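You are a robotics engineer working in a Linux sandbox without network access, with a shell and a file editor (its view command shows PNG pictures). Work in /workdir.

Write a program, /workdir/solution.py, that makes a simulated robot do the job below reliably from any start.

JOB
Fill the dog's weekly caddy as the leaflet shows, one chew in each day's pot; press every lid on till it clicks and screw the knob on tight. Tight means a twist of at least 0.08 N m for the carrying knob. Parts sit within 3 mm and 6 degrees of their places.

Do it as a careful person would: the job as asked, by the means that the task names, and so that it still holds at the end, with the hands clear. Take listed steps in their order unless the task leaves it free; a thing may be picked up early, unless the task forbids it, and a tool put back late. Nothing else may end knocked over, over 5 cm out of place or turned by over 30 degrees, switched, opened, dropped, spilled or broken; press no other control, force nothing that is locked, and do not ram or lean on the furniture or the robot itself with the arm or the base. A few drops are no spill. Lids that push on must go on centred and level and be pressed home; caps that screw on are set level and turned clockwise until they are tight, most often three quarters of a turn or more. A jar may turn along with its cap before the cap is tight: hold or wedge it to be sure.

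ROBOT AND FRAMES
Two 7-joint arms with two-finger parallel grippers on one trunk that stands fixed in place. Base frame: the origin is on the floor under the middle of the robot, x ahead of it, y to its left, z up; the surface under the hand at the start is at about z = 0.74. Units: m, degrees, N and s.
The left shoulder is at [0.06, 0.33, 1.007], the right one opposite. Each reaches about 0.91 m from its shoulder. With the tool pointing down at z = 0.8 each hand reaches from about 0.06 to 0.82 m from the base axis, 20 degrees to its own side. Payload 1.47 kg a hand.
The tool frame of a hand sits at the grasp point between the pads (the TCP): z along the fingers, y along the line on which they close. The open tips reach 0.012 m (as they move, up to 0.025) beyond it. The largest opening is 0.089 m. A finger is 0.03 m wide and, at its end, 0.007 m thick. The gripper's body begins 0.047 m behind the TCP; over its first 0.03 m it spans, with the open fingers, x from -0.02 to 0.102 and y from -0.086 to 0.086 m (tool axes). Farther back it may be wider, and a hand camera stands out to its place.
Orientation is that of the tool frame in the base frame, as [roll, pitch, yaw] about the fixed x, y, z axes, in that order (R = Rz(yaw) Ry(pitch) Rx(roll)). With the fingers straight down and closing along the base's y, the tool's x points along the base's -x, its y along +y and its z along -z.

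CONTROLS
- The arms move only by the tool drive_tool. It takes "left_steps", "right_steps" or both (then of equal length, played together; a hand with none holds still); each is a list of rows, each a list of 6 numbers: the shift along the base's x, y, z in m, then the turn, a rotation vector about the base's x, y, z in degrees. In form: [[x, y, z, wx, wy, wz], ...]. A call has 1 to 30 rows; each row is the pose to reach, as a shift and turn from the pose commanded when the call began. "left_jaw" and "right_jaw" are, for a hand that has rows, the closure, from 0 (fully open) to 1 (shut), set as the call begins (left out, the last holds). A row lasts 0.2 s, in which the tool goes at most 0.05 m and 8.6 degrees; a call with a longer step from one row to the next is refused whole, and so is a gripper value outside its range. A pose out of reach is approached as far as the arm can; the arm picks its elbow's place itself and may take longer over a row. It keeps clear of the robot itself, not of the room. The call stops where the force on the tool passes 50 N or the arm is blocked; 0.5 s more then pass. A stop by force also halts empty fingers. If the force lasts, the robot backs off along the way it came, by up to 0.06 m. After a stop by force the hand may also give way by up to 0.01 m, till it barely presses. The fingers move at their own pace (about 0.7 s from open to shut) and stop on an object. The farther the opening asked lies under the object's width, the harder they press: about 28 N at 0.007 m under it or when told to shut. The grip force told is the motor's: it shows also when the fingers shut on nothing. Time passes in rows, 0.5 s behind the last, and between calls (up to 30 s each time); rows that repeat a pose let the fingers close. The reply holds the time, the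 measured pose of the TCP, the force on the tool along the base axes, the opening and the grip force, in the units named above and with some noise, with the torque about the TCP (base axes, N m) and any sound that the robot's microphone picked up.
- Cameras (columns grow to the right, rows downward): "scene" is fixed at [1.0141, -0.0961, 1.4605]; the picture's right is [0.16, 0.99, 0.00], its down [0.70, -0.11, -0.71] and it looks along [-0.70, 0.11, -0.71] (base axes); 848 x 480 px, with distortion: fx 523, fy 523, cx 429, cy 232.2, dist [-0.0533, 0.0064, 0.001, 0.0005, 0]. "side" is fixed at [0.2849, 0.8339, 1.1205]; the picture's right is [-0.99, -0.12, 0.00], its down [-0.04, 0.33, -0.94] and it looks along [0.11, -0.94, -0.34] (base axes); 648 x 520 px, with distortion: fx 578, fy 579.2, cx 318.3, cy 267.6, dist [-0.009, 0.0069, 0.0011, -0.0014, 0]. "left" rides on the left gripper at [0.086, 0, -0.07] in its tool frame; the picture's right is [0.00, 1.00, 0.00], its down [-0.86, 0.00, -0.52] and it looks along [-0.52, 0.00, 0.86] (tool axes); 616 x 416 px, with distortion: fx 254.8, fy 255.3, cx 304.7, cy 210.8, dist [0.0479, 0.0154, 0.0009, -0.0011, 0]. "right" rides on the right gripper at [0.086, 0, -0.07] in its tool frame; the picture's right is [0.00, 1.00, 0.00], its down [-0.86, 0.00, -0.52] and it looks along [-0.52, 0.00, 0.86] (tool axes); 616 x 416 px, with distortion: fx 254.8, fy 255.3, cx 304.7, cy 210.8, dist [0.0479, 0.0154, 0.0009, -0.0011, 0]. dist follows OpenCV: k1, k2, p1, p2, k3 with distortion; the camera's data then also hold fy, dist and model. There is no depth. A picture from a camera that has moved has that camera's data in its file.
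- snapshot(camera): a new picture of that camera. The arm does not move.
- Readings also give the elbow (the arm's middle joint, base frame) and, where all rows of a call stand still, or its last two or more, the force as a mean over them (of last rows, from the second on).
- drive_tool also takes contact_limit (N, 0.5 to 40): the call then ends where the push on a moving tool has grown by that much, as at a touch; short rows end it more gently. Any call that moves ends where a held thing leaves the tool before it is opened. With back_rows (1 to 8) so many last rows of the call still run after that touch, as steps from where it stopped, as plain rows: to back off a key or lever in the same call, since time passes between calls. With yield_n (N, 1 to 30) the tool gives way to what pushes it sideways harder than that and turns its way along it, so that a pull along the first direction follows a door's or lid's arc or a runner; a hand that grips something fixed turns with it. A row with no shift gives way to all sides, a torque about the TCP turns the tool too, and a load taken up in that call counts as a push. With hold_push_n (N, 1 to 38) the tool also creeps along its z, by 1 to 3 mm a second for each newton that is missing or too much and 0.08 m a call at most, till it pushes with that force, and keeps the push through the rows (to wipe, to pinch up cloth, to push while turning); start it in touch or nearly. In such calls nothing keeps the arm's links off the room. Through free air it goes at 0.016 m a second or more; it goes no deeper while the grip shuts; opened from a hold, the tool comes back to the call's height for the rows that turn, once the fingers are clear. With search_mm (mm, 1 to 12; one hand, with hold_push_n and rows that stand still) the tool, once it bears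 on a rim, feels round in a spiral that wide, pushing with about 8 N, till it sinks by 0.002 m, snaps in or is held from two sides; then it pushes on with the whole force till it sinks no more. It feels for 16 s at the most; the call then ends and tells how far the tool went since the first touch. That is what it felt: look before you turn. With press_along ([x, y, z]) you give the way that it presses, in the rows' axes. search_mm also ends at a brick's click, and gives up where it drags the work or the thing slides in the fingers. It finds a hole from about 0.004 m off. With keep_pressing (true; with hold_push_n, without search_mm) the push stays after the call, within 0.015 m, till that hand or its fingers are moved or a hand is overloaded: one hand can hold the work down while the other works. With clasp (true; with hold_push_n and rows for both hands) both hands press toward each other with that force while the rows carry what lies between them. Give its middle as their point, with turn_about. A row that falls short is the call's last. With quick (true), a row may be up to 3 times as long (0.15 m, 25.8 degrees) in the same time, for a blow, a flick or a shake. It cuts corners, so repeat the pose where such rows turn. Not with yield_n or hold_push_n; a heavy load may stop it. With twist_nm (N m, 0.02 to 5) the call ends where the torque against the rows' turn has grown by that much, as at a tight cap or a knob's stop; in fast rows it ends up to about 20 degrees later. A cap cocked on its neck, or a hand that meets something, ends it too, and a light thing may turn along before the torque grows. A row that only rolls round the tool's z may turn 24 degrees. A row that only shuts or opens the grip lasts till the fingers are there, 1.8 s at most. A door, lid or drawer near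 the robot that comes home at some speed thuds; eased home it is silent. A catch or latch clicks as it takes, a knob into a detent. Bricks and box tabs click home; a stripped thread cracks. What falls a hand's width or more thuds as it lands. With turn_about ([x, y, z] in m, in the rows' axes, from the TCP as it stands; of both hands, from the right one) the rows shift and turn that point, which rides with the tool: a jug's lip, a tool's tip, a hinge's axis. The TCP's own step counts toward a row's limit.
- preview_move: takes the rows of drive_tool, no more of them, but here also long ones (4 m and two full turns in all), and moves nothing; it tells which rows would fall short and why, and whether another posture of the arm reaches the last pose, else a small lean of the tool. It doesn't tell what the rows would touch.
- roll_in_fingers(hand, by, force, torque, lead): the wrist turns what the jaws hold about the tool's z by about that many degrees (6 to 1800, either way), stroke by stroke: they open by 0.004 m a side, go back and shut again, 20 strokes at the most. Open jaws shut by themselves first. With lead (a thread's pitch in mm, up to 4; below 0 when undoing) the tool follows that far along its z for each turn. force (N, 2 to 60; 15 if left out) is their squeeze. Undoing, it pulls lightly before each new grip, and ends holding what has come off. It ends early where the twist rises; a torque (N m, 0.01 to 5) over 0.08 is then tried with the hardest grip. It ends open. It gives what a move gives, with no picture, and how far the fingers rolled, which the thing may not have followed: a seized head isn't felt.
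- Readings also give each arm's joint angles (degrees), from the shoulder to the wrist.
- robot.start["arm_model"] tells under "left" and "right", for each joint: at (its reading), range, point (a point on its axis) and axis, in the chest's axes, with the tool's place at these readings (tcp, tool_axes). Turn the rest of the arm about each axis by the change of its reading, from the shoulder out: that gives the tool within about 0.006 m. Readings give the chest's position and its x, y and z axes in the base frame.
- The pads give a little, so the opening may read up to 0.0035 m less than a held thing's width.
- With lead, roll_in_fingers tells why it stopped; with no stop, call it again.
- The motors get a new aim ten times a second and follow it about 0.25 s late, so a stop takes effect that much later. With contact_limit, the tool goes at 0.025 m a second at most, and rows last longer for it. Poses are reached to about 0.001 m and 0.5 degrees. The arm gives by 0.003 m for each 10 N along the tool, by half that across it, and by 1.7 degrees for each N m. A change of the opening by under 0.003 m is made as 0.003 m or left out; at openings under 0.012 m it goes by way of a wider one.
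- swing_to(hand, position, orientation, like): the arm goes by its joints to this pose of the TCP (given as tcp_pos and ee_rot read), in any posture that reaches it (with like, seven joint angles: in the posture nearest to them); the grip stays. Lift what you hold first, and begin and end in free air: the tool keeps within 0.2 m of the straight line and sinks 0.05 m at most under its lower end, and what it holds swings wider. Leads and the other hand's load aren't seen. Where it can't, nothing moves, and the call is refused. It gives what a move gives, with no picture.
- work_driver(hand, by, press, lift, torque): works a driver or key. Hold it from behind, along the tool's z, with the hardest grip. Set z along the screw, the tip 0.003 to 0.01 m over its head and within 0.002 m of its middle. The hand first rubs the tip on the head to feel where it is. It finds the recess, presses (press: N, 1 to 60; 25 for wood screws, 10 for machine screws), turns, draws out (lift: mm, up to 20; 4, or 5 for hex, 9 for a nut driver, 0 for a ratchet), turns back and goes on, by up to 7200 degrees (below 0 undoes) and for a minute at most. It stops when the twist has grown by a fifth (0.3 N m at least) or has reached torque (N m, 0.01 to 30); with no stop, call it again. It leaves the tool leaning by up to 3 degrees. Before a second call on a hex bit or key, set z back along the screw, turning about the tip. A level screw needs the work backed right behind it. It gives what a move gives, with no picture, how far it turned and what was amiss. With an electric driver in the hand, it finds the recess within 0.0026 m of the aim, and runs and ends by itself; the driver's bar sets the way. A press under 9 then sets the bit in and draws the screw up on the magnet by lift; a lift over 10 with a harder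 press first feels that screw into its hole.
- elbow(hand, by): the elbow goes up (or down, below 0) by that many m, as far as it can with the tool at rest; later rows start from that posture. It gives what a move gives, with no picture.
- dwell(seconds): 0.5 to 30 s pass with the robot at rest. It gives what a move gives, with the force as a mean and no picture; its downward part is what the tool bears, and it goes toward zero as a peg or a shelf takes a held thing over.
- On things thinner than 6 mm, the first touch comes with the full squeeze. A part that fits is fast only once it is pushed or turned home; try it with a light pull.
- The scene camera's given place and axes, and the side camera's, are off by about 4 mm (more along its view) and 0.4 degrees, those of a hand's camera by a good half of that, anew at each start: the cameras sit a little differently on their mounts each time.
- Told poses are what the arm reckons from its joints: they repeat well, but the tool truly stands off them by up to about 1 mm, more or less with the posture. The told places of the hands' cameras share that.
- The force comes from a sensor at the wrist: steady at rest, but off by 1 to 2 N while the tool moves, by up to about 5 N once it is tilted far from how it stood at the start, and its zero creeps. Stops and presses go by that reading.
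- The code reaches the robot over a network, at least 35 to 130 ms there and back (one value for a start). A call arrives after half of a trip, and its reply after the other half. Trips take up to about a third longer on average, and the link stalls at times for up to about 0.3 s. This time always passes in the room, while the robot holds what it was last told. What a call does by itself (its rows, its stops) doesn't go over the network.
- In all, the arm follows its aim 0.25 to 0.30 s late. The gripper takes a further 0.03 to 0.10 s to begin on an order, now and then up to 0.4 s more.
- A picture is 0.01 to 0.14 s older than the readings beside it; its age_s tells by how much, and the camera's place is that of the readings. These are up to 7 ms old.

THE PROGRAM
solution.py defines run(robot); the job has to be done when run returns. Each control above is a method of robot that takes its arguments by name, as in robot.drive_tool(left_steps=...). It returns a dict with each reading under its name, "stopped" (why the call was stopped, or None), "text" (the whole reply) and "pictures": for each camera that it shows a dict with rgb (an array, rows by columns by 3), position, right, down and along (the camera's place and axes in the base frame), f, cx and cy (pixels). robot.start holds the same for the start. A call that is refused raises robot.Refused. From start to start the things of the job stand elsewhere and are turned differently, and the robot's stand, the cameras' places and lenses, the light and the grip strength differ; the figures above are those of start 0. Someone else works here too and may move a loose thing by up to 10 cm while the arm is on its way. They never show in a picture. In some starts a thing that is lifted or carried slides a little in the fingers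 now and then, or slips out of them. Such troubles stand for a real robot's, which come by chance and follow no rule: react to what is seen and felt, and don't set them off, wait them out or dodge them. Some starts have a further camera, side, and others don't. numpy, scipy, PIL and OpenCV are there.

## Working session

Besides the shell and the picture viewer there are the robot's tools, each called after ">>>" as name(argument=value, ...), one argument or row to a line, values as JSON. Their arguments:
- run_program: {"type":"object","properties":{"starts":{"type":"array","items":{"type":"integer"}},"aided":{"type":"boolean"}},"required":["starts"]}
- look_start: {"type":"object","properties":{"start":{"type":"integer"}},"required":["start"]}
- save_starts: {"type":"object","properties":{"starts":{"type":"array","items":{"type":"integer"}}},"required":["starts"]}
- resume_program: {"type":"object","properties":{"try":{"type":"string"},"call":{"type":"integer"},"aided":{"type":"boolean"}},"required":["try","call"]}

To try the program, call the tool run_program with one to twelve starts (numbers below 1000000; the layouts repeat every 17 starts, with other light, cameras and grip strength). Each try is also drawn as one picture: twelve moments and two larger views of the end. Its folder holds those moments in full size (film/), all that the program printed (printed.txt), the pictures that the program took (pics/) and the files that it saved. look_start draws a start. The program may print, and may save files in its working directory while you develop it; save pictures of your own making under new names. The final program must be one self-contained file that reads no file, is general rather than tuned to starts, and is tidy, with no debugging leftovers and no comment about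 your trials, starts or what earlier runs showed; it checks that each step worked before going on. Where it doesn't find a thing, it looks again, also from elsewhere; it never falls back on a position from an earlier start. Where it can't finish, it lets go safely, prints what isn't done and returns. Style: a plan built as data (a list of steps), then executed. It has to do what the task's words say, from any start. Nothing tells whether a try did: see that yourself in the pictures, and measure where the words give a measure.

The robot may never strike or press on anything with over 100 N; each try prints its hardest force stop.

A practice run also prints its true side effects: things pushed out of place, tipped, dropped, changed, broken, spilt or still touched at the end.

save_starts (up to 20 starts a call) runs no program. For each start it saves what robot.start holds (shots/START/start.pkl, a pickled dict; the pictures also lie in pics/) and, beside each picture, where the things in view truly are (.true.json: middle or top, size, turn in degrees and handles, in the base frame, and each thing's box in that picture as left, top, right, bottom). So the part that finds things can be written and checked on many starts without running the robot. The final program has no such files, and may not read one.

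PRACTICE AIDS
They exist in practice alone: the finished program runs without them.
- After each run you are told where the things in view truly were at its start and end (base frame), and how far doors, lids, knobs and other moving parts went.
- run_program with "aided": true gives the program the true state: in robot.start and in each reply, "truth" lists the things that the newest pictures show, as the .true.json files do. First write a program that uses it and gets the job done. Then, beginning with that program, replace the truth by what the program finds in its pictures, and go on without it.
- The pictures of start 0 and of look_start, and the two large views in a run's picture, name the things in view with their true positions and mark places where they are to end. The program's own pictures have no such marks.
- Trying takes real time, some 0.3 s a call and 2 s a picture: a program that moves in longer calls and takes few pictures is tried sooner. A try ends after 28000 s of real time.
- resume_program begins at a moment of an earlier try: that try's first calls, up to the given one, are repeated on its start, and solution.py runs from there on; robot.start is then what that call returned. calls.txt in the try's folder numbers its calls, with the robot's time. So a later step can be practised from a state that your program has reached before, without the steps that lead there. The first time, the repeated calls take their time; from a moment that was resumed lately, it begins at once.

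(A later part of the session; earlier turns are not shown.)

```bash
cd /workdir && cat src/e_job.py
```

```text
# ---------------------------------------------------------------- the job

SQUEEZE = 0.007
HOVER = 0.05
ATTEMPTS = 8
PRESS_OPENING, PRESS_FORCES = 0.030, (20, 29, 38)
KNOB_PITCH, KNOB_TOP_H = 1.25, 0.094
TWIST_AIMED_AT, TWIST_ENOUGH = 0.18, 0.12
SWEEPS = (((0.02, 0.24), 0.27, 0.0, 0.5),  # where across the board, how high, margin round it, least score
          ((0.12, 0.36), 0.22, 0.05, 0.42),
          ((0.0, 0.2, 0.42), 0.33, 0.12, 0.35))
STILL = [np.zeros(6)]


class Job:
    """What is known of the table, and the things that the hands can do on it."""

    def __init__(self, robot):
        self.robot = robot
        self.hands = [Hand(robot, side) for side in ("left", "right")]
        self.hand = self.hands[0]
        self.parts, self.closed, self.dropped = [], [], set()
        self.tries, self.last_look, self.knob_started = 0, None, False

    def use(self, hand):
        for other in self.hands:
            if other is not hand:
                other.park()
        self.hand = hand

    # -------- looking

    def picture(self, camera):
        return View(self.robot.snapshot(camera=camera)["pictures"][camera])

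    def find_caddy(self):
        """The caddy's rough pose from fresh pictures, taken from ever more places till it shows."""
        views = [self.picture("scene")]
        for hand, across in product(self.hands, (0.1, -0.1)):
            if spot_caddy(views) is not None:
                break
            self.use(hand)
            hand.travel(hand.camera_over(np.array([0.52, across * hand.sign, TABLE_Z]), 0.33, hand.sign * 90, 0.55))
            views += [self.picture(hand.side), self.picture("scene")]
        caddy = spot_caddy(views)
        if caddy is None:
            raise Setback("the caddy was not found")
        return caddy

    def survey(self, _):
        """Finds the caddy, learns how each camera sits on its hand, and takes stock of the parts."""
        caddy = None if self.tries else spot_caddy([View(p) for p in self.robot.start["pictures"].values()])
        for hand in self.hands:
            hand.straighten()
        caddy, self.parts = caddy or self.find_caddy(), []
        for hand in self.hands:
            self.use(hand)
            hand.bench = Bench(caddy)
            centre, views = caddy.pos + RIM_H * UP, []
            for winding, height, aside in ((230, 0.17, 0.05), (150, 0.15, -0.05), (70, 0.16, 0.04)):
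                facing = hand.inward(centre, winding)
                hand.travel(hand.camera_over(centre + aside * level(facing + 90), height, facing, 0.25), step=0.048)
                views.append(hand.look())
            sweep = self.sweep(0)
            hand.mount, exact, share = calibrate(views + sweep[:1], caddy)
            trace("calibrated", hand.side, exact, hand.mount, share)  #dev
            if share < 0.7:
                raise Setback("the caddy's pots could not be made out")
            hand.bench = Bench(exact, self.closed)
            for view in sweep:
                view.pose = view.told @ hand.mount
                measure_tones(view, hand.bench)
                self.take_stock(view)
        trace("stock", [(p.kind.name[:5], p.pose.pos[:2]) for p in self.parts])  #dev

    def sweep(self, round_):
        """Pictures of the hand's half of the board from above."""
        hand, views = self.hand, []
        offsets, height = SWEEPS[round_][:2]
        for offset in offsets:
            spot = hand.bench.board.apply([0, hand.sign * offset, 0])
            hand.travel(hand.camera_over(spot, height, hand.sign * 90, 0), step=0.048)
            views.append(hand.look())
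        return views

    def take_stock(self, view, margin=0.0, least=0.5, fallen=None):
        """Adds what the view shows to the known parts, also what of the kind `fallen` lies on the caddy."""
        bench, seen = self.hand.bench, []
        spotted = spot_parts(view, bench, margin) + (spot_fallen(view, bench, fallen) if fallen else [])
        for part in sorted(spotted, key=lambda p: -p.score):
            if part.score > least and all(flat_distance(part.pose.pos, p.pose.pos) > 0.016 for p in seen):
                seen.append(part)
        for part in seen:
            known = [p for p in self.parts if flat_distance(part.pose.pos, p.pose.pos) < 0.016]
            if any(p.kind is not part.kind and p.score > part.score for p in known):
                continue
            for old in known:
                part.inherit(old)
            self.parts = [p for p in self.parts if p not in known] + [part]
        return [part for part in seen if part in self.parts]

    def look_on_caddy(self, kind):
        hand = self.hand
        centre = hand.bench.caddy.pos + RIM_H * UP
        for winding in sorted((90, 270), key=lambda w: abs(w - hand.winding(hand.pose))):
            hand.travel(hand.camera_over(centre, 0.2, hand.bearing(centre) + winding, 0.15), step=0.048, opening=0.0)
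            found = self.take_stock(hand.look(), fallen=kind)
            trace("on caddy", [(p.pose.pos, p.score, compare(p)) for p in found if p.kind is kind and flat_distance(p.pose.pos, centre) < 0.11])  #dev

    def search(self, kind):
        """The known parts of this kind; if there is none, looks again, more widely each time."""
        if kind in self.dropped and self.tries:
            self.look_on_caddy(kind)
        for round_, hand in [*product(range(len(SWEEPS)), self.hands), (None, None)]:
            found = [part for part in self.parts if part.kind is kind]
            if found:
                return found
            if hand is None:
                raise Impossible(f"no {kind.name} was found")
            self.use(hand)
            for view in self.sweep(round_):
                self.take_stock(view, *SWEEPS[round_][2:])

    def track_caddy(self, view):
        """The caddy's pose as this view has it; it has some play in its cleats."""
        known = self.hand.bench.caddy
        caddy = refit_caddy(view, known, self.closed)
        trace("refit", caddy)  #dev
        if caddy is None:
            rough = spot_caddy([view, self.picture("scene")])
            caddy = rough and refit_caddy(view, rough, self.closed)
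        if caddy is None:
            raise Setback("the caddy could not be made out")
        shift, spin = (caddy.pos - known.pos) * [1, 1, 0], heading(caddy.rot[:, 0]) - heading(known.rot[:, 0])
        for bench in (hand.bench for hand in self.hands):
            bench.caddy = Pose(bench.caddy.pos + shift, turn(UP, heading(bench.caddy.rot[:, 0]) + spin))
        if not caddy.is_near(known, 0.015, 12):
            raise Setback("the caddy has moved")
        return caddy

    def look_in_pot(self, step):
        """The pose of the chew in the step's pot (None if it is empty), and the pose that it should have."""
        hand = self.hand
        floor = hand.bench.caddy.apply(chew_seat(step.day).pos)
        hand.travel(best_view(hand, floor, 0.16), opening=0.0)
        view = hand.look()
        caddy = self.track_caddy(view)
        pose, share = locate_in_pot(view, caddy, step.day, step.kind)
        seat = caddy @ chew_seat(step.day)
        trace("INPOT", step.day, pose.pos - seat.pos, wrap(heading(pose.rot[:, 0]) - heading(seat.rot[:, 0]), 90), share, "true", true_offset(step))  #dev
        return (pose if share > 0.6 else None), seat

    # -------- taking and carrying

    def choose(self, step):
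        """The hand and the part that suit the step best, and the hand that can best seat that part."""
        def cost(hand, part):
            pos = part.pose.pos
            short = 0.03 - hand.spare_reach(Pose(pos + 0.05 * UP, TOOL_DOWN))
            return (min(ease[hand], 6) + min(9, 80 * max(0, short)) + 8 * max(0, -hand.sign * pos[1])
                    + flat_distance(pos, hand.bench.caddy.pos) + (not hand.bench.on_board(pos))
                    + 0.3 * (hand is not self.hand) + part.setbacks + 20 * part.balked.count(hand)
                    - 10 * (part.taker is hand and part.setbacks < 2) - 4 * hand.bench.on_caddy(pos))

        parts = self.search(step.kind)
        ease = {hand: ease_of_seating(hand, step.kind, step.day) for hand in self.hands}
        return (*min(product(self.hands, parts), key=lambda pair: cost(*pair)), min(self.hands, key=ease.get))

    def plan_grip(self, part, step, taker):
        """A grip that takes the part to its place or, failing that, to a free spot to be taken up afresh."""
        hand, others = self.hand, [p for p in self.parts if p is not part]
        direct = best_grip(hand, part, others, [final_seat(hand.bench.caddy, step.kind, step.day)], PLAIN_STYLES)
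        if direct and (direct.cost < 5 or part.taker is hand):
            return direct, True
        staged = best_grip(hand, part, others, free_seats(hand, taker, part, others), ALL_STYLES)
        if direct and (not staged or direct.cost < staged.cost + 4):
            return direct, True
        if not staged:
            part.balked += (hand,)
            raise Setback(f"the {hand.side} hand has no way to grip the {part.kind.name}")
        return staged, False

    def find_again(self, part):
        """Looks at a part from above; returns it, as it lies now, and the view."""
        hand, kind, expected = self.hand, part.kind, part.pose.pos
        hand.travel(hand.camera_over(expected, 0.18, hand.inward(expected, 75), 0.1), step=0.048,
                    opening=kind.width + JAW_PLAY)
        view = hand.look()
        self.parts.remove(part)
        margin = max(0.0, abs(hand.bench.board.local(expected)[0]) - BOARD_HALF[0] - 0.025)
        near = [p for p in self.take_stock(view, margin, 0.45, kind if kind in self.dropped else None)
                if p.kind is kind and flat_distance(p.pose.pos, expected) < 0.03]
        if not near:
            raise Setback(f"the {kind.name} is no longer where it was")
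        found = min(near, key=lambda p: flat_distance(p.pose.pos, expected))
        found.inherit(part)
        found.setbacks += 1
        found.pose, share = locate([view], found, hand.bench)
        trace("above", kind.name, found.pose, share, compare(found))  #dev
        return found, view

    def approach(self, part, step, taker):
        """Looks at the part from above, then from just over the grip; returns it, exactly placed, and the grip."""
        hand = self.hand
        part, above = self.find_again(part)
        grip, direct = self.plan_grip(part, step, taker)
        for _ in range(3):
            hover = grip.pick.shifted(-HOVER * grip.pick.axis)
            hand.travel(hover)
            close = hand.look()
            pose, share = locate([above, close], part, hand.bench)
            trace("hover", part.kind.name, pose, share, compare(Part(part.kind, pose)))  #dev
            if share < 0.5:
                self.parts.remove(part)
                self.take_stock(close)
                raise Setback(f"the {part.kind.name} has moved")
            part.pose = pose
            grip, direct = self.plan_grip(part, step, taker)
            if hover.is_near(grip.pick.shifted(-HOVER * grip.pick.axis), 0.012, 35):
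                break
        else:
            hand.travel(grip.pick.shifted(-HOVER * grip.pick.axis))
        trace("grip", hand.side, direct, grip.cost, grip.pick, grip.place, hand.winding(grip.pick), hand.winding(grip.place))  #dev
        return part, grip, direct

    def close_on(self, part):
        """Shuts the fingers on the part and works out how it then sits between them."""
        hand, kind, opening = self.hand, part.kind, self.hand.opening
        hand.set_opening(kind.width - SQUEEZE)
        lying = hand.pose.inverse() @ part.pose
        across = max((lying.rot[:, i] * sign for i in (0, 1) for sign in (1, -1)), key=lambda side: side[1])
        square = swing(across, np.array([0, 1, 0])) if kind.is_chew else swing(lying.axis, lying.axis * [1, 0, 1])
        hand.held = Part(kind, Pose(lying.pos * [1, 0, 1], square @ lying.rot))
        trace("closed", hand.opening, hand.read("grasp_force"), hand.read("force"), hand.held.pose)  #dev
        if not hand.is_holding():
            hand.set_opening(opening)
            hand.held = None
            raise Setback(f"the fingers missed the {kind.name}")

    def pick(self, part, grip):
        hand = self.hand
        hand.go(*(grip.pick.shifted(-back * grip.pick.axis) for back in (HOVER - 0.01, 0.025)), step=0.02,
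                opening=grip.opening)
        hand.move(grip.pick, step=0.005, contact_limit=5)
        if not hand.pose.is_near(grip.pick, 0.0025, 3):
            hand.bad_poses.append(grip.pick)
            raise Setback(f"the fingers met something before they were round the {part.kind.name}")
        self.close_on(part)
        self.parts.remove(part)
        hand.go(grip.pick.shifted(-0.015 * grip.pick.axis), step=0.008, rest=0)

    def aim(self, place, seat):
        """The tool's pose, near `place`, that has the held part upright on the seat."""
        held = self.hand.held.pose
        rot = swing(place.rot @ held.axis, UP) @ place.rot
        return Pose(seat - rot @ held.pos, rot)

    def let_go(self, wider=JAW_PLAY, back=0.03):
        hand = self.hand
        hand.set_opening(hand.held.kind.width + wider)
        hand.held = None
        hand.back_off(back)

    def set_down(self, place, seat, taker=None):
        """Stands the held part on a free spot of the board."""
        hand, tool = self.hand, self.aim(place, seat.pose.pos)
        hand.travel(tool.shifted(0.02 * UP))
        hand.touch(tool, 0.005)
        self.parts.append(Part(hand.held.kind, Pose((hand.pose @ hand.held.pose).pos), taker=taker))
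        self.let_go()

    def set_aside(self):
        """Finds a free spot for the held part and stands it there."""
        hand = self.hand
        part = Part(hand.held.kind, hand.pose @ hand.held.pose)
        lean = np.degrees(np.arctan2(hand.held.pose.axis[0], -hand.held.pose.axis[2]))
        options = [(cost + 0.003 * abs(hand.winding(place) - hand.winding(hand.pose)), place, seat)
                   for seat in free_seats(hand, hand, part, self.parts, 12)
                   for cost, place, _ in holds(hand, part.kind, seat, Style(lean))]
        if not options:
            raise Setback(f"there is no room to put the {part.kind.name} down")
        self.set_down(*min(options, key=lambda option: option[0])[1:])

    def bring(self, step):
        """Fetches a part, by way of a free spot if need be; returns the tool's rough pose for seating it."""
        for _ in range(3):
            hand, part, taker = self.choose(step)
            self.use(hand)
            part, grip, direct = self.approach(part, step, taker)
            if part.kind is KNOB and flat_distance(part.pose.pos, hand.bench.caddy.pos) < 0.003:
                self.parts.remove(part)
                self.knob_started = True
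                raise Setback("the knob has fallen onto the stud")
            self.pick(part, grip)
            if direct:
                return grip.place
            self.set_down(grip.place, grip.seat, taker)
        raise Setback(f"no grip was found that brings the {step.kind.name} to its place")

    def line_up(self, place, step):
        """Measures the held part and the caddy in one picture; returns the tool's pose for seating the part."""
        hand = self.hand
        hand.travel(place.at_height(max(TABLE_Z + TRAVEL_H, place.pos[2] + 0.025)))
        if not hand.is_holding():
            raise Setback(f"the {step.kind.name} has slipped out")
        view, expected = hand.look(), hand.held.pose
        pose, share = locate_held(view, hand.pose, hand.held)
        trace("held", pose, share, "prior", expected, "true", true_in_hand(hand), hand.opening)  #dev
        if share > 0.3 and pose.is_near(expected, 0.004 if step.kind.is_chew else 0.003, 8):
            hand.held.pose = Pose((pose.pos + expected.pos) / 2, expected.rot)
        elif self.tries < 3:
            raise Setback(f"the {step.kind.name} has slid in the fingers")
        elif share > 0.3:
            hand.held.pose = pose
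        for piece in step.kind.pieces:
            hide(view, (hand.pose @ pose).apply(1.1 * piece))
        return self.aim(place, final_seat(self.track_caddy(view), step.kind, step.day).pose.pos)

    def seat(self, tool, within):
        """Lowers the held part onto its seat, and feels for the way in if it bears on a rim."""
        hand = self.hand
        hand.go(tool.shifted(0.014 * UP), step=0.02)
        above = hand.touch(tool, 0.007)
        trace("touch", hand.pose.pos - tool.pos, hand.read("force"), hand.sounds)  #dev
        if above > within and hand.is_holding():
            hand.drive(3 * STILL, hold_push_n=9, search_mm=4)
            hand.drive(3 * STILL, hold_push_n=1)
            above = hand.pose.pos[2] - tool.pos[2]
            trace("search", hand.pose.pos - tool.pos, hand.pose, hand.read("force"), hand.sounds)  #dev
        if above > within + 0.002 or not hand.is_holding():
            raise Setback(f"the {hand.held.kind.name} did not go onto its seat")

    def lay_fingers_on(self, point, leans, opening, spin=0.0):
        """Lowers the finger ends onto the point; returns how far above it they met something."""
        hand = self.hand
        tool = fingertip(point, *best_touch(hand, point, leans, opening, spin), opening)
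        hand.travel(tool.shifted(0.012 * UP), opening=opening)
        above = hand.touch(tool)
        trace("laid", tool, hand.pose.pos - tool.pos, hand.read("force"), hand.read("joint angles"))  #dev
        return above

    # -------- chews

    def fill(self, step):
        """Lets a chew down into its pot as far as the rim lets the fingers go, and sees that it is there."""
        if (self.tries or step.kind in self.dropped) and self.look_in_pot(step)[0]:
            return
        tool = self.line_up(self.bring(step), step)
        hand = self.hand
        tool = tool.shifted((TABLE_Z + RIM_H + 0.001 - tool.apply(finger_points(step.kind.width))[:, 2].min()) * UP)
        hand.go(tool.shifted(0.02 * UP), step=0.02)
        if hand.touch(tool, 0.0) > 0.004 or not hand.is_holding():
            raise Setback(f"the {step.kind.name} did not go into the pot")
        self.let_go(0.006, 0.02)
        self.last_look = self.look_in_pot(step)
        if not self.last_look[0]:
            self.dropped.add(step.kind)
            raise Setback(f"the {step.kind.name} is not in the pot")

    def square_up(self, step, leeway=1.0):
        """Slides and turns the chew, under a finger's corner, till it sits square in the middle of its pot."""
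        look, self.last_look = self.last_look, None
        if not look:
            self.use(min(self.hands, key=lambda h: ease_of_seating(h, step.kind, step.day) + 2 * (h is not self.hand)))
        for allowed in (leeway, max(leeway, 1.2), 1.6, 2, 2):
            (pose, seat), look = look or self.look_in_pot(step), None
            if not pose:
                raise Setback(f"the {step.kind.name} cannot be seen in its pot")
            shift, spin = seat.pos - pose.pos, wrap(heading(seat.rot[:, 0]) - heading(pose.rot[:, 0]), 90)
            if np.linalg.norm(shift) < 0.001 * allowed and abs(spin) < 1.5 + allowed:
                return
            self.nudge(pose.pos + step.kind.height / 2 * UP, shift, spin)
        raise Setback(f"the {step.kind.name} does not stay square in its pot")

    def recheck(self, step):
        """Squares the chew again if pressing the other lids has jolted it."""
        self.square_up(step, 1.6)

    def nudge(self, top, shift, spin):
        hand = self.hand
        if self.lay_fingers_on(top + shift / 2, (42, 35), 0.0, spin) < 0.003:
            turns = int(abs(spin) // 6) + 1
            stages = [(0, 0, 1), (0, 0, 1), (0.5, 0, 1), (1, 0, 1), *((1, (i + 1) / turns, 1) for i in range(turns)),
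                      (1, 1, 1), (1, 1, 1), (1, 1, 0), (1, 1, -2), (1, 1, -6)]
            hand.drive([np.r_[moved * shift - 0.002 * pressed * UP, 0, 0, turned * spin]
                        for moved, turned, pressed in stages], turn_about=(top - hand.pose.pos).tolist())

    # -------- lids

    def close(self, step):
        """Sets a lid on its pot and presses it till it clicks; a lid that doesn't is taken up and set again."""
        place = self.bring(step)
        hand = self.hand
        for _ in range(3):
            tool = self.line_up(place, step)
            lid = Part(LID, Pose((tool @ hand.held.pose).pos))
            hand.sounds.clear()
            self.seat(tool, 0.003)
            self.let_go(0.008, 0.018)
            if "snap" in hand.sounds or self.press_home(lid) or self.stays_on(lid, place):
                self.closed.append(step.day)
                trace("RESULT", step.day, hand.sounds)  #dev
                return
        raise Setback("the lid does not click on")

    def press(self, force):
        self.hand.drive(5 * STILL, hold_push_n=force, press_along=[0, 0, -1], yield_n=2)
        trace("press", force, self.hand.pose, self.hand.read("force"), self.hand.opening, self.hand.sounds)  #dev

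    def press_home(self, lid):
        """Presses on a level lid, harder each time, and eases off; returns whether it clicked."""
        hand, top = self.hand, lid.pose.pos + LID.height / 2 * UP
        if abs(self.lay_fingers_on(top, (0, 8, -8, 16, -16), PRESS_OPENING)) < 0.0035:
            for force in PRESS_FORCES:
                if "snap" not in hand.sounds:
                    self.press(force)
            if "snap" not in hand.sounds:
                self.press(3)
                hand.shift(-0.024 * UP, 0.002, contact_limit=40)
                trace("press hard", hand.pose, hand.read("force"), hand.opening, hand.sounds, hand.reply["stopped"])  #dev
            self.press(2)
        hand.move(hand.pose.shifted(0.02 * UP), step=0.007, rest=0)
        return "snap" in hand.sounds

    def stays_on(self, lid, place):
        """Tries the lid with a light pull; if it comes off, it stays in the fingers."""
        hand = self.hand
        tool = place.shifted((lid.pose.pos - place.apply([0, 0, tip_reach(LID.width)])) * [1, 1, 0])
        hand.travel(tool.shifted(0.02 * UP), opening=LID.width + JAW_PLAY)
        hand.touch(tool, 0.0)
        self.close_on(lid)
        before = hand.read("force")[2]
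        for _ in range(4):
            hand.shift(0.0012 * UP, rest=2)
            trace("pull", hand.pose, hand.read("force"), before)  #dev
            if before - hand.read("force")[2] > 3:
                self.let_go()
                return True
        return False

    # -------- the knob

    def start_knob(self, step):
        """Stands the knob on the stud."""
        tool = self.line_up(self.bring(step), step)
        self.seat(tool, 0.002)
        self.hand.set_opening(KNOB.width + JAW_PLAY)
        self.hand.held = None

    def over_stud(self, top, winding):
        """The tool's pose for turning the knob when its top is at this height."""
        stud = self.hand.bench.caddy.pos
        return Pose(np.r_[stud[:2], top - KNOB.bite + 0.002 + tip_reach(KNOB.width)],
                    tool_rot(self.hand.bearing(stud) + winding))

    def grip_knob(self):
        self.hand.set_opening(KNOB.width - SQUEEZE)
        if abs(self.hand.opening - KNOB.width) > 0.004:
            self.knob_started = False
            self.dropped.add(KNOB)
            raise Setback("the knob is not on the stud")

    def run_down(self):
        """Rolls the knob down its thread till the twist rises."""
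        hand, top = self.hand, TABLE_Z + STUD_H + KNOB.height - 0.0035
        hand.travel(self.over_stud(top, 180), opening=KNOB.width + JAW_PLAY)
        self.grip_knob()
        hand.set_opening(KNOB.width + JAW_PLAY)
        for _ in range(9):
            hand.go(self.over_stud(top, 180), opening=KNOB.width + JAW_PLAY)
            stopped = hand.note(self.robot.roll_in_fingers(hand=hand.side, by=360, force=20, torque=0.06,
                                                           lead=KNOB_PITCH))
            trace("rolled", hand.pose, hand.reply.get("fingers rolled"), stopped, hand.read("torque"), hand.opening)  #dev
            if stopped:
                return
            top = max(top - KNOB_PITCH / 1000, TABLE_Z + KNOB_TOP_H)

    def tighten(self):
        """Turns the knob in small steps till the wrist bears the twist; bears down if the caddy turns along."""
        hand = self.hand
        hand.go(self.over_stud(TABLE_Z + KNOB_TOP_H, 220), opening=KNOB.width + JAW_PLAY)
        hand.drive(3 * STILL)
        idle = hand.read("torque")[2]
        self.grip_knob()
        for count in range(22):
            hand.drive([[0, 0, 0, 0, 0, -1.5]] * 3, **({"hold_push_n": 12} if count >= 16 else {}))
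            twist = hand.read("torque")[2] - idle
            trace("twist", count, twist, hand.pose, hand.read("force"))  #dev
            if twist >= TWIST_AIMED_AT:
                break
        hand.set_opening(KNOB.width + JAW_PLAY)
        hand.back_off(0.025)
        return twist

    def screw(self, step):
        """Screws the knob on, and feels that it has gone all the way down."""
        if not self.knob_started:
            self.start_knob(step)
            self.knob_started = True
        self.run_down()
        twist = self.tighten()
        above = self.lay_fingers_on(self.hand.bench.caddy.pos + KNOB_TOP_H * UP, (0,), 0.015)
        self.hand.back_off(0.03)
        trace("RESULT knob", twist, above)  #dev
        if twist < TWIST_ENOUGH or abs(above) > 0.0025:
            raise Setback(f"the knob is not tight: twist {twist:.2f} N m, {1000 * above:.0f} mm short of its seat")

    # -------- carrying out the plan

    def recover(self):
        """Brings the working hand, empty, into free air."""
        hand = self.hand
        if hand.held and not hand.is_holding():
            lost, hand.held = Part(hand.held.kind, (hand.pose @ hand.held.pose).at_height(TABLE_Z + 0.02), 0.0), None
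            self.dropped.add(lost.kind)
            if not hand.bench.on_caddy(lost.pose.pos):
                self.parts.append(lost)
        if not hand.held and hand.opening > 0.005 and hand.read("grasp_force") > 5:
            hand.set_opening(hand.opening + 0.008)
        if hand.pose.pos[2] < TABLE_Z + TRAVEL_H - 0.01:
            hand.back_off(0.04)
        if hand.cramped:
            hand.straighten()
        if hand.held:
            self.set_aside()

    def attempt(self, step):
        """Carries the step out, trying again after setbacks; returns why it failed, if it did."""
        trouble = None
        for self.tries in range(ATTEMPTS):
            try:
                if trouble or self.hand.held:
                    self.recover()
                return step.action(self, step)
            except Impossible as reason:
                return reason
            except Exception as setback:
                trouble = setback
                trace("SETBACK", step, repr(setback))  #dev
                if not isinstance(setback, Setback): import traceback; trace(traceback.format_exc())  #dev
        return trouble

    def stand_clear(self, _):
        self.recover()
        for hand in self.hands:
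            hand.park()


@dataclass(eq=False)
class Step:
    """One thing to do, with the earlier steps that have to have worked."""
    title: str
    action: object
    kind: Kind = None
    day: str = None
    needs: tuple = ()

    def __str__(self):  #dev
        return self.title  #dev


LEAFLET = {JOINT: ("Mon", "Thu", "Sat"), PROBIOTIC: ("Tue", "Fri"), SALMON: ("Wed", "Sun")}


def build_plan():
    survey = Step("find the caddy and the parts", Job.survey)
    fills = [Step(f"put a {kind.name} in the {day} pot", Job.fill, kind, day, (survey,))
             for kind, days in LEAFLET.items() for day in days]
    plan = [survey]
    for fill in fills:
        plan += [fill, Step(f"square up the {fill.day} chew", Job.square_up, fill.kind, fill.day, (fill,))]
    for fill in sorted(fills, key=lambda step: DAYS.index(step.day)):
        plan += [Step(f"check the {fill.day} chew", Job.recheck, fill.kind, fill.day, (fill,)),
                 Step(f"press a lid on the {fill.day} pot", Job.close, LID, fill.day, (fill,))]
    return [*plan, Step("screw the knob on tight", Job.screw, KNOB, needs=(survey,)),
            Step("take the hands clear", Job.stand_clear)]


def run(robot):
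    robot = watched(robot)  #dev
    job, done = Job(robot), []
    for step in build_plan():
        trace("STEP", step)  #dev
        trouble = job.attempt(step) if all(need in done for need in step.needs) else "an earlier step failed"
        if trouble:
            print(f"Not done: {step.title} ({trouble})")
        else:
            done.append(step)
```

```bash
cd /workdir && cat src/a_base.py src/b_fit.py
```

```text
"""Fills the weekly chew caddy: seven chews, seven lids, then the carrying knob."""
from copy import copy
from dataclasses import dataclass, field
from itertools import product

import cv2
import numpy as np
from scipy import ndimage
from scipy.optimize import least_squares
from scipy.spatial.transform import Rotation

UP = np.array([0.0, 0.0, 1.0])
TOOL_DOWN = np.diag([-1.0, 1.0, -1.0])

# The kit, in metres. Heights count from the table top.
TABLE_Z = 0.74
BOARD_H, BOARD_HALF, BOARD_SHIFT = 0.0117, (0.16, 0.32), -0.04
BASE_R, BASE_H = 0.092, 0.028
RING_R, POT_R, POT_INNER_R, RIM_H, POT_FLOOR_H = 0.064, 0.0185, 0.0153, 0.0532, 0.0295
POST_R, STUD_H = 0.009, 0.075
CLEAT_RING_R, CLEAT_R = 0.097, 0.0055
DAYS = ("Mon", "Tue", "Wed", "Thu", "Fri", "Sat", "Sun")
POT_HUES = {"Mon": (0, 0.6), "Tue": (25, 0.72), "Wed": (52, 0.6),
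            "Fri": (172, 0.45), "Sat": (220, 0.5), "Sun": (272, 0.35)}  # hue, least saturation


# ---------------------------------------------------------------- geometry

def turn(axis, degrees):
    return Rotation.from_rotvec(np.asarray(axis, float) * degrees, degrees=True).as_matrix()


def unit(v):
    return v / np.maximum(np.linalg.norm(v, axis=-1, keepdims=True), 1e-12)


def heading(v):
    return np.degrees(np.arctan2(v[1], v[0]))


def level(degrees):
    return np.array([np.cos(np.radians(degrees)), np.sin(np.radians(degrees)), 0.0])


def wrap(degrees, period=360.0):
    return (degrees + period / 2) % period - period / 2


def angle_between(a, b):
    return np.degrees(np.arccos(np.clip(unit(a) @ unit(b), -1, 1)))


def swing(a, b):
    """The smallest rotation that takes direction a to direction b."""
    axis = np.cross(a, b)
    if np.linalg.norm(axis) < 1e-9:
        axis = np.cross(a, np.roll(a, 1) + [0.1, 0.2, 0.3])
    return turn(unit(axis), angle_between(a, b))


def circle(radius, z=0.0, n=48):
    a = np.arange(n) * 2 * np.pi / n
    return np.c_[radius * np.cos(a), radius * np.sin(a), np.full(n, z)]


def box(xs, ys, zs):
    return np.array([[x, y, z] for x in xs for y in ys for z in zs], float)


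def flat_distance(a, b):
    return np.linalg.norm((np.asarray(a) - b)[..., :2], axis=-1)


@dataclass
class Pose:
    pos: np.ndarray
    rot: np.ndarray = field(default_factory=lambda: np.eye(3))

    def __matmul__(self, other):
        return Pose(self.pos + self.rot @ other.pos, self.rot @ other.rot)

    def inverse(self):
        return Pose(-self.rot.T @ self.pos, self.rot.T)

    def apply(self, points):
        return np.asarray(points, float) @ self.rot.T + self.pos

    def local(self, points):
        return (np.asarray(points, float) - self.pos) @ self.rot

    def shifted(self, by):
        return Pose(self.pos + by, self.rot)

    def at_height(self, z):
        return Pose(np.r_[self.pos[:2], z], self.rot)

    def nudged(self, step):
        """Shifted by step[:3] (mm) and turned by step[3:] (degrees) in the outer frame."""
        return Pose(self.pos + step[:3] / 1000, turn(step[3:], 1) @ self.rot)

    def is_near(self, other, distance, degrees):
        return bool(np.linalg.norm(self.pos - other.pos) < distance
                    and np.trace(self.rot.T @ other.rot) > 1 + 2 * np.cos(np.radians(degrees)))

    @property
    def axis(self):
        return self.rot[:, 2]


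class View:
    """A picture with the pose and the lens of the camera that took it."""

    def __init__(self, picture, mount=None):
        self.rgb = np.asarray(picture["rgb"], np.float32)
        axes = np.array([picture["right"], picture["down"], picture["along"]], float).T
        self.told = Pose(np.array(picture["position"], float), Rotation.from_matrix(axes).as_matrix())
        self.pose = self.told if mount is None else self.told @ mount
        self.focal = np.array([picture["f"], picture.get("fy", picture["f"])], float)
        self.middle = np.array([picture["cx"], picture["cy"]], float)
        self.dist = np.array(picture.get("dist", np.zeros(5)), float)
        self.hidden = np.zeros(self.rgb.shape[:2], np.uint8)
        self.brightness = np.log(self.rgb.max(2) + 20)

    def project(self, points, pose=None):
        q = (pose or self.pose).local(points)
        xy = np.clip(q[..., :2] / np.maximum(q[..., 2:], 1e-4), -1.6, 1.6)
        x, y = xy[..., 0], xy[..., 1]
        k1, k2, p1, p2, k3 = self.dist
        r2 = x * x + y * y
        gain = 1 + r2 * (k1 + r2 * (k2 + r2 * k3))
        bent = np.stack([x * gain + 2 * p1 * x * y + p2 * (r2 + 2 * x * x),
                         y * gain + p1 * (r2 + 2 * y * y) + 2 * p2 * x * y], -1)
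        return np.where(q[..., 2:] > 1e-3, bent * self.focal + self.middle, -1e4)

    def on_plane(self, pixels, z):
        pixels = np.asarray(pixels, float)
        lens = np.array([[self.focal[0], 0, self.middle[0]], [0, self.focal[1], self.middle[1]], [0, 0, 1]])
        xy = cv2.undistortPointsIter(pixels.reshape(-1, 1, 2), lens, self.dist, None, None,
                                     (cv2.TERM_CRITERIA_COUNT, 20, 0)).reshape(-1, 2)
        rays = np.c_[xy, np.ones(len(xy))] @ self.pose.rot.T
        points = self.pose.pos + rays * ((z - self.pose.pos[2]) / np.minimum(rays[:, 2:], -1e-3))
        return points.reshape(pixels.shape[:-1] + (3,))

    def sample(self, pixels, image=None):
        pixels = np.asarray(pixels, np.float32)
        image = self.rgb if image is None else image
        return cv2.remap(image, pixels[..., 0], pixels[..., 1], cv2.INTER_LINEAR)

    def shows(self, pixels):
        height, width = self.hidden.shape
        u, v = np.round(pixels[..., 0]).astype(int), np.round(pixels[..., 1]).astype(int)
        inside = (u >= 1) & (u < width - 1) & (v >= 1) & (v < height - 1)
        return inside & (self.hidden[np.clip(v, 0, height - 1), np.clip(u, 0, width - 1)] == 0)


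# ---------------------------------------------------------------- the caddy

def pot_offset(day):
    """A pot's rim centre in the caddy's frame, which lies on the table under the post."""
    return RING_R * level(180 - DAYS.index(day) * 360 / len(DAYS)) + RIM_H * UP


def spot_caddy(views):
    """The caddy's rough pose, from where its ring of coloured pots shows; None if it doesn't."""
    cell = 0.004
    xs, ys = np.arange(0.1, 1.0, cell), np.arange(-0.6, 0.6, cell)
    grid = np.stack(np.meshgrid(xs, ys, [TABLE_Z + RIM_H - 0.004], indexing="ij"), -1)[:, :, 0]
    shares = {day: np.zeros(grid.shape[:2]) for day in POT_HUES}
    for view in views:
        hsv = cv2.cvtColor(view.sample(view.project(grid)) / 255, cv2.COLOR_RGB2HSV)
        for day, (hue, saturation) in POT_HUES.items():
            match = (abs(wrap(hsv[..., 0] - hue)) < 16) & (hsv[..., 1] > saturation) & (hsv[..., 2] > 0.1)
            near = ndimage.gaussian_filter(match.astype(float), 0.011 / cell)
            around = ndimage.gaussian_filter(match.astype(float), 0.03 / cell)
            shares[day] += np.maximum(near - around, 0)
    best_score, best = 0.2, None
    for yaw in range(-180, 180, 6):
        rot = turn(UP, yaw)
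        score = np.mean([np.sqrt(np.roll(share, -np.round(rot @ pot_offset(day) / cell).astype(int)[:2], (0, 1)))
                         for day, share in shares.items()], 0) ** 2
        i, j = np.unravel_index(score.argmax(), score.shape)
        if score[i, j] > best_score:
            best_score, best = score[i, j], Pose(np.array([xs[i], ys[j], TABLE_Z]), rot)
    return best


# ---------------------------------------------------------------- fitting outlines to pictures

@dataclass
class Edges:
    """Points of a model and where their edges were found in a view."""
    view: View
    points: np.ndarray
    normals: np.ndarray
    found: np.ndarray
    clear: np.ndarray

    def misses(self, pose, camera=None):
        return ((self.view.project(pose.apply(self.points), camera) - self.found) * self.normals).sum(1)

    def errors(self, pose, camera=None):
        return self.misses(pose, camera)[self.clear]


def find_edges(view, pose, points, normals, reach, image, least):
    """Looks along each normal for the steepest fall of `image` (any change, if it has colours)."""
    pixels = view.project(pose.apply(points))
    shown = view.shows(pixels) & view.shows(pixels + 2 * normals) & view.shows(pixels - 2 * normals)
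    points, normals, pixels = points[shown], normals[shown], pixels[shown]
    if not len(points):
        return Edges(view, points, normals, pixels, np.zeros(0, bool))
    steps = np.arange(-reach - 2, reach + 2.01, 0.5)
    tangents = normals[:, ::-1] * [1, -1]
    lines = pixels[:, None] + steps[:, None] * normals[:, None]
    profile = np.mean([view.sample(lines + k * tangents[:, None], image) for k in (-1, 0, 1)], 0)
    slope = 2 * ndimage.gaussian_filter1d(profile, 1.2, axis=1, order=1, mode="nearest")
    slope = np.linalg.norm(slope, axis=2) if slope.ndim == 3 else -slope
    peaks = (slope > np.roll(slope, 1, 1)) & (slope >= np.roll(slope, -1, 1)) & (abs(steps) <= reach)
    best = (np.where(peaks, slope, 0) * np.exp(-0.5 * (steps / reach) ** 2)).argmax(1).clip(1, len(steps) - 2)
    before, at, after = (slope[np.arange(len(best)), best + k] for k in (-1, 0, 1))
    offset = steps[best] + 0.25 * np.clip((before - after) / np.minimum(before - 2 * at + after, -1e-9), -2, 2)
    clear = peaks[np.arange(len(best)), best] & (at > least)
    return Edges(view, points, normals, pixels + offset[:, None] * normals, clear)


def rim_edges(view, caddy, day, reach):
    """The inner edge of an open pot's bright rim."""
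    points = circle(POT_INNER_R, n=32) + pot_offset(day)
    pixels = view.project(caddy.apply(points))
    along = np.roll(pixels, -1, 0) - np.roll(pixels, 1, 0)
    normals = unit(along[:, ::-1] * [1, -1])
    normals *= np.sign(((pixels.mean(0) - pixels) * normals).sum(1))[:, None]
    return find_edges(view, caddy, points, normals, reach, view.brightness, 0.04)


def centre_on_rims(view, caddy, closed=()):
    """The pose, near the given one, that best has the bright rims of pots and lids round their darker middles."""
    rings = np.concatenate([pot_offset(day) + np.array([circle(radius, 0.004 * (day in closed), 16) for radius in
                                                        ((0.019, 0.015) if day in closed else (0.0169, 0.0137))])
                            for day in DAYS], 1)
    shifts = box(np.arange(-0.018, 0.019, 0.0015), np.arange(-0.018, 0.019, 0.0015), [0])
    options = []
    for yaw in (0, 3, -3, 6, -6):
        turned = caddy @ Pose(np.zeros(3), turn(UP, yaw))
        rim, middle = view.project(turned.apply(rings)[:, None] + shifts[:, None])
        fall = np.clip(view.sample(rim, view.brightness) - view.sample(middle, view.brightness), -0.25, 0.25)
        score = (fall * view.shows(rim) * view.shows(middle)).sum(1)
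        options.append((score.max(), turned.shifted(shifts[score.argmax()])))
    return max(options, key=lambda option: option[0])[1]


def solve(errors, spreads, scale=0.4):
    """The small step that makes the errors (pixels) least; spreads says how far each value may go."""
    spreads = np.asarray(spreads, float)
    free = spreads > 0

    def step(values):
        full = np.zeros(len(spreads))
        full[free] = values
        return full

    def costs(values):
        e = errors(step(values)) / scale
        return np.r_[np.sign(e) * np.sqrt(np.log1p(e * e)), values / spreads[free]]

    return step(least_squares(costs, np.zeros(free.sum()), method="lm", x_scale=1.0, max_nfev=150,
                              xtol=1e-3, ftol=1e-4).x)


def agreement(edges, pose, within=1.0):
    """How many of the looked-for edge points lie on the model, and their share."""
    good = sum((abs(e.errors(pose)) < within).sum() for e in edges)
    return good, good / max(1, sum(len(e.clear) for e in edges))


def calibrate(views, caddy):
    """The camera's true seat on the hand and the caddy's pose, from several views of the open pots."""
    placed = []
    for view in views:
        pose = centre_on_rims(view, caddy)
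        for reach in (6, 4, 3):
            edges = [rim_edges(view, pose, day, reach) for day in DAYS]
            pose = pose.nudged(solve(lambda s: np.concatenate([e.errors(pose.nudged(s)) for e in edges]),
                                     [10, 10, 5, 1, 1, 5], reach / 4))
        placed.append(pose)
    edges = [rim_edges(view, pose, day, 2) for view, pose in zip(views, placed) for day in DAYS]
    edges = [Edges(v, *(np.concatenate([getattr(e, name) for e in edges if e.view is v])
                        for name in ("points", "normals", "found", "clear"))) for v in views]
    seat, start = Pose(np.zeros(3)), Pose(np.r_[placed[0].pos[:2], TABLE_Z], turn(UP, heading(placed[0].rot[:, 0])))
    for scale in (3, 0.4):
        step = solve(lambda s: np.concatenate([e.errors(start.nudged(s[:6]), e.view.told @ seat.nudged(s[6:]))
                                               for e in edges]),
                     [20, 20, 0, 0, 0, 10, 5, 5, 5, 0.5, 0.5, 0.5], scale)
        start, seat = start.nudged(step[:6]), seat.nudged(step[6:])
    for view in views:
        view.pose = view.told @ seat
    return seat, start, agreement(edges, start)[1]
```

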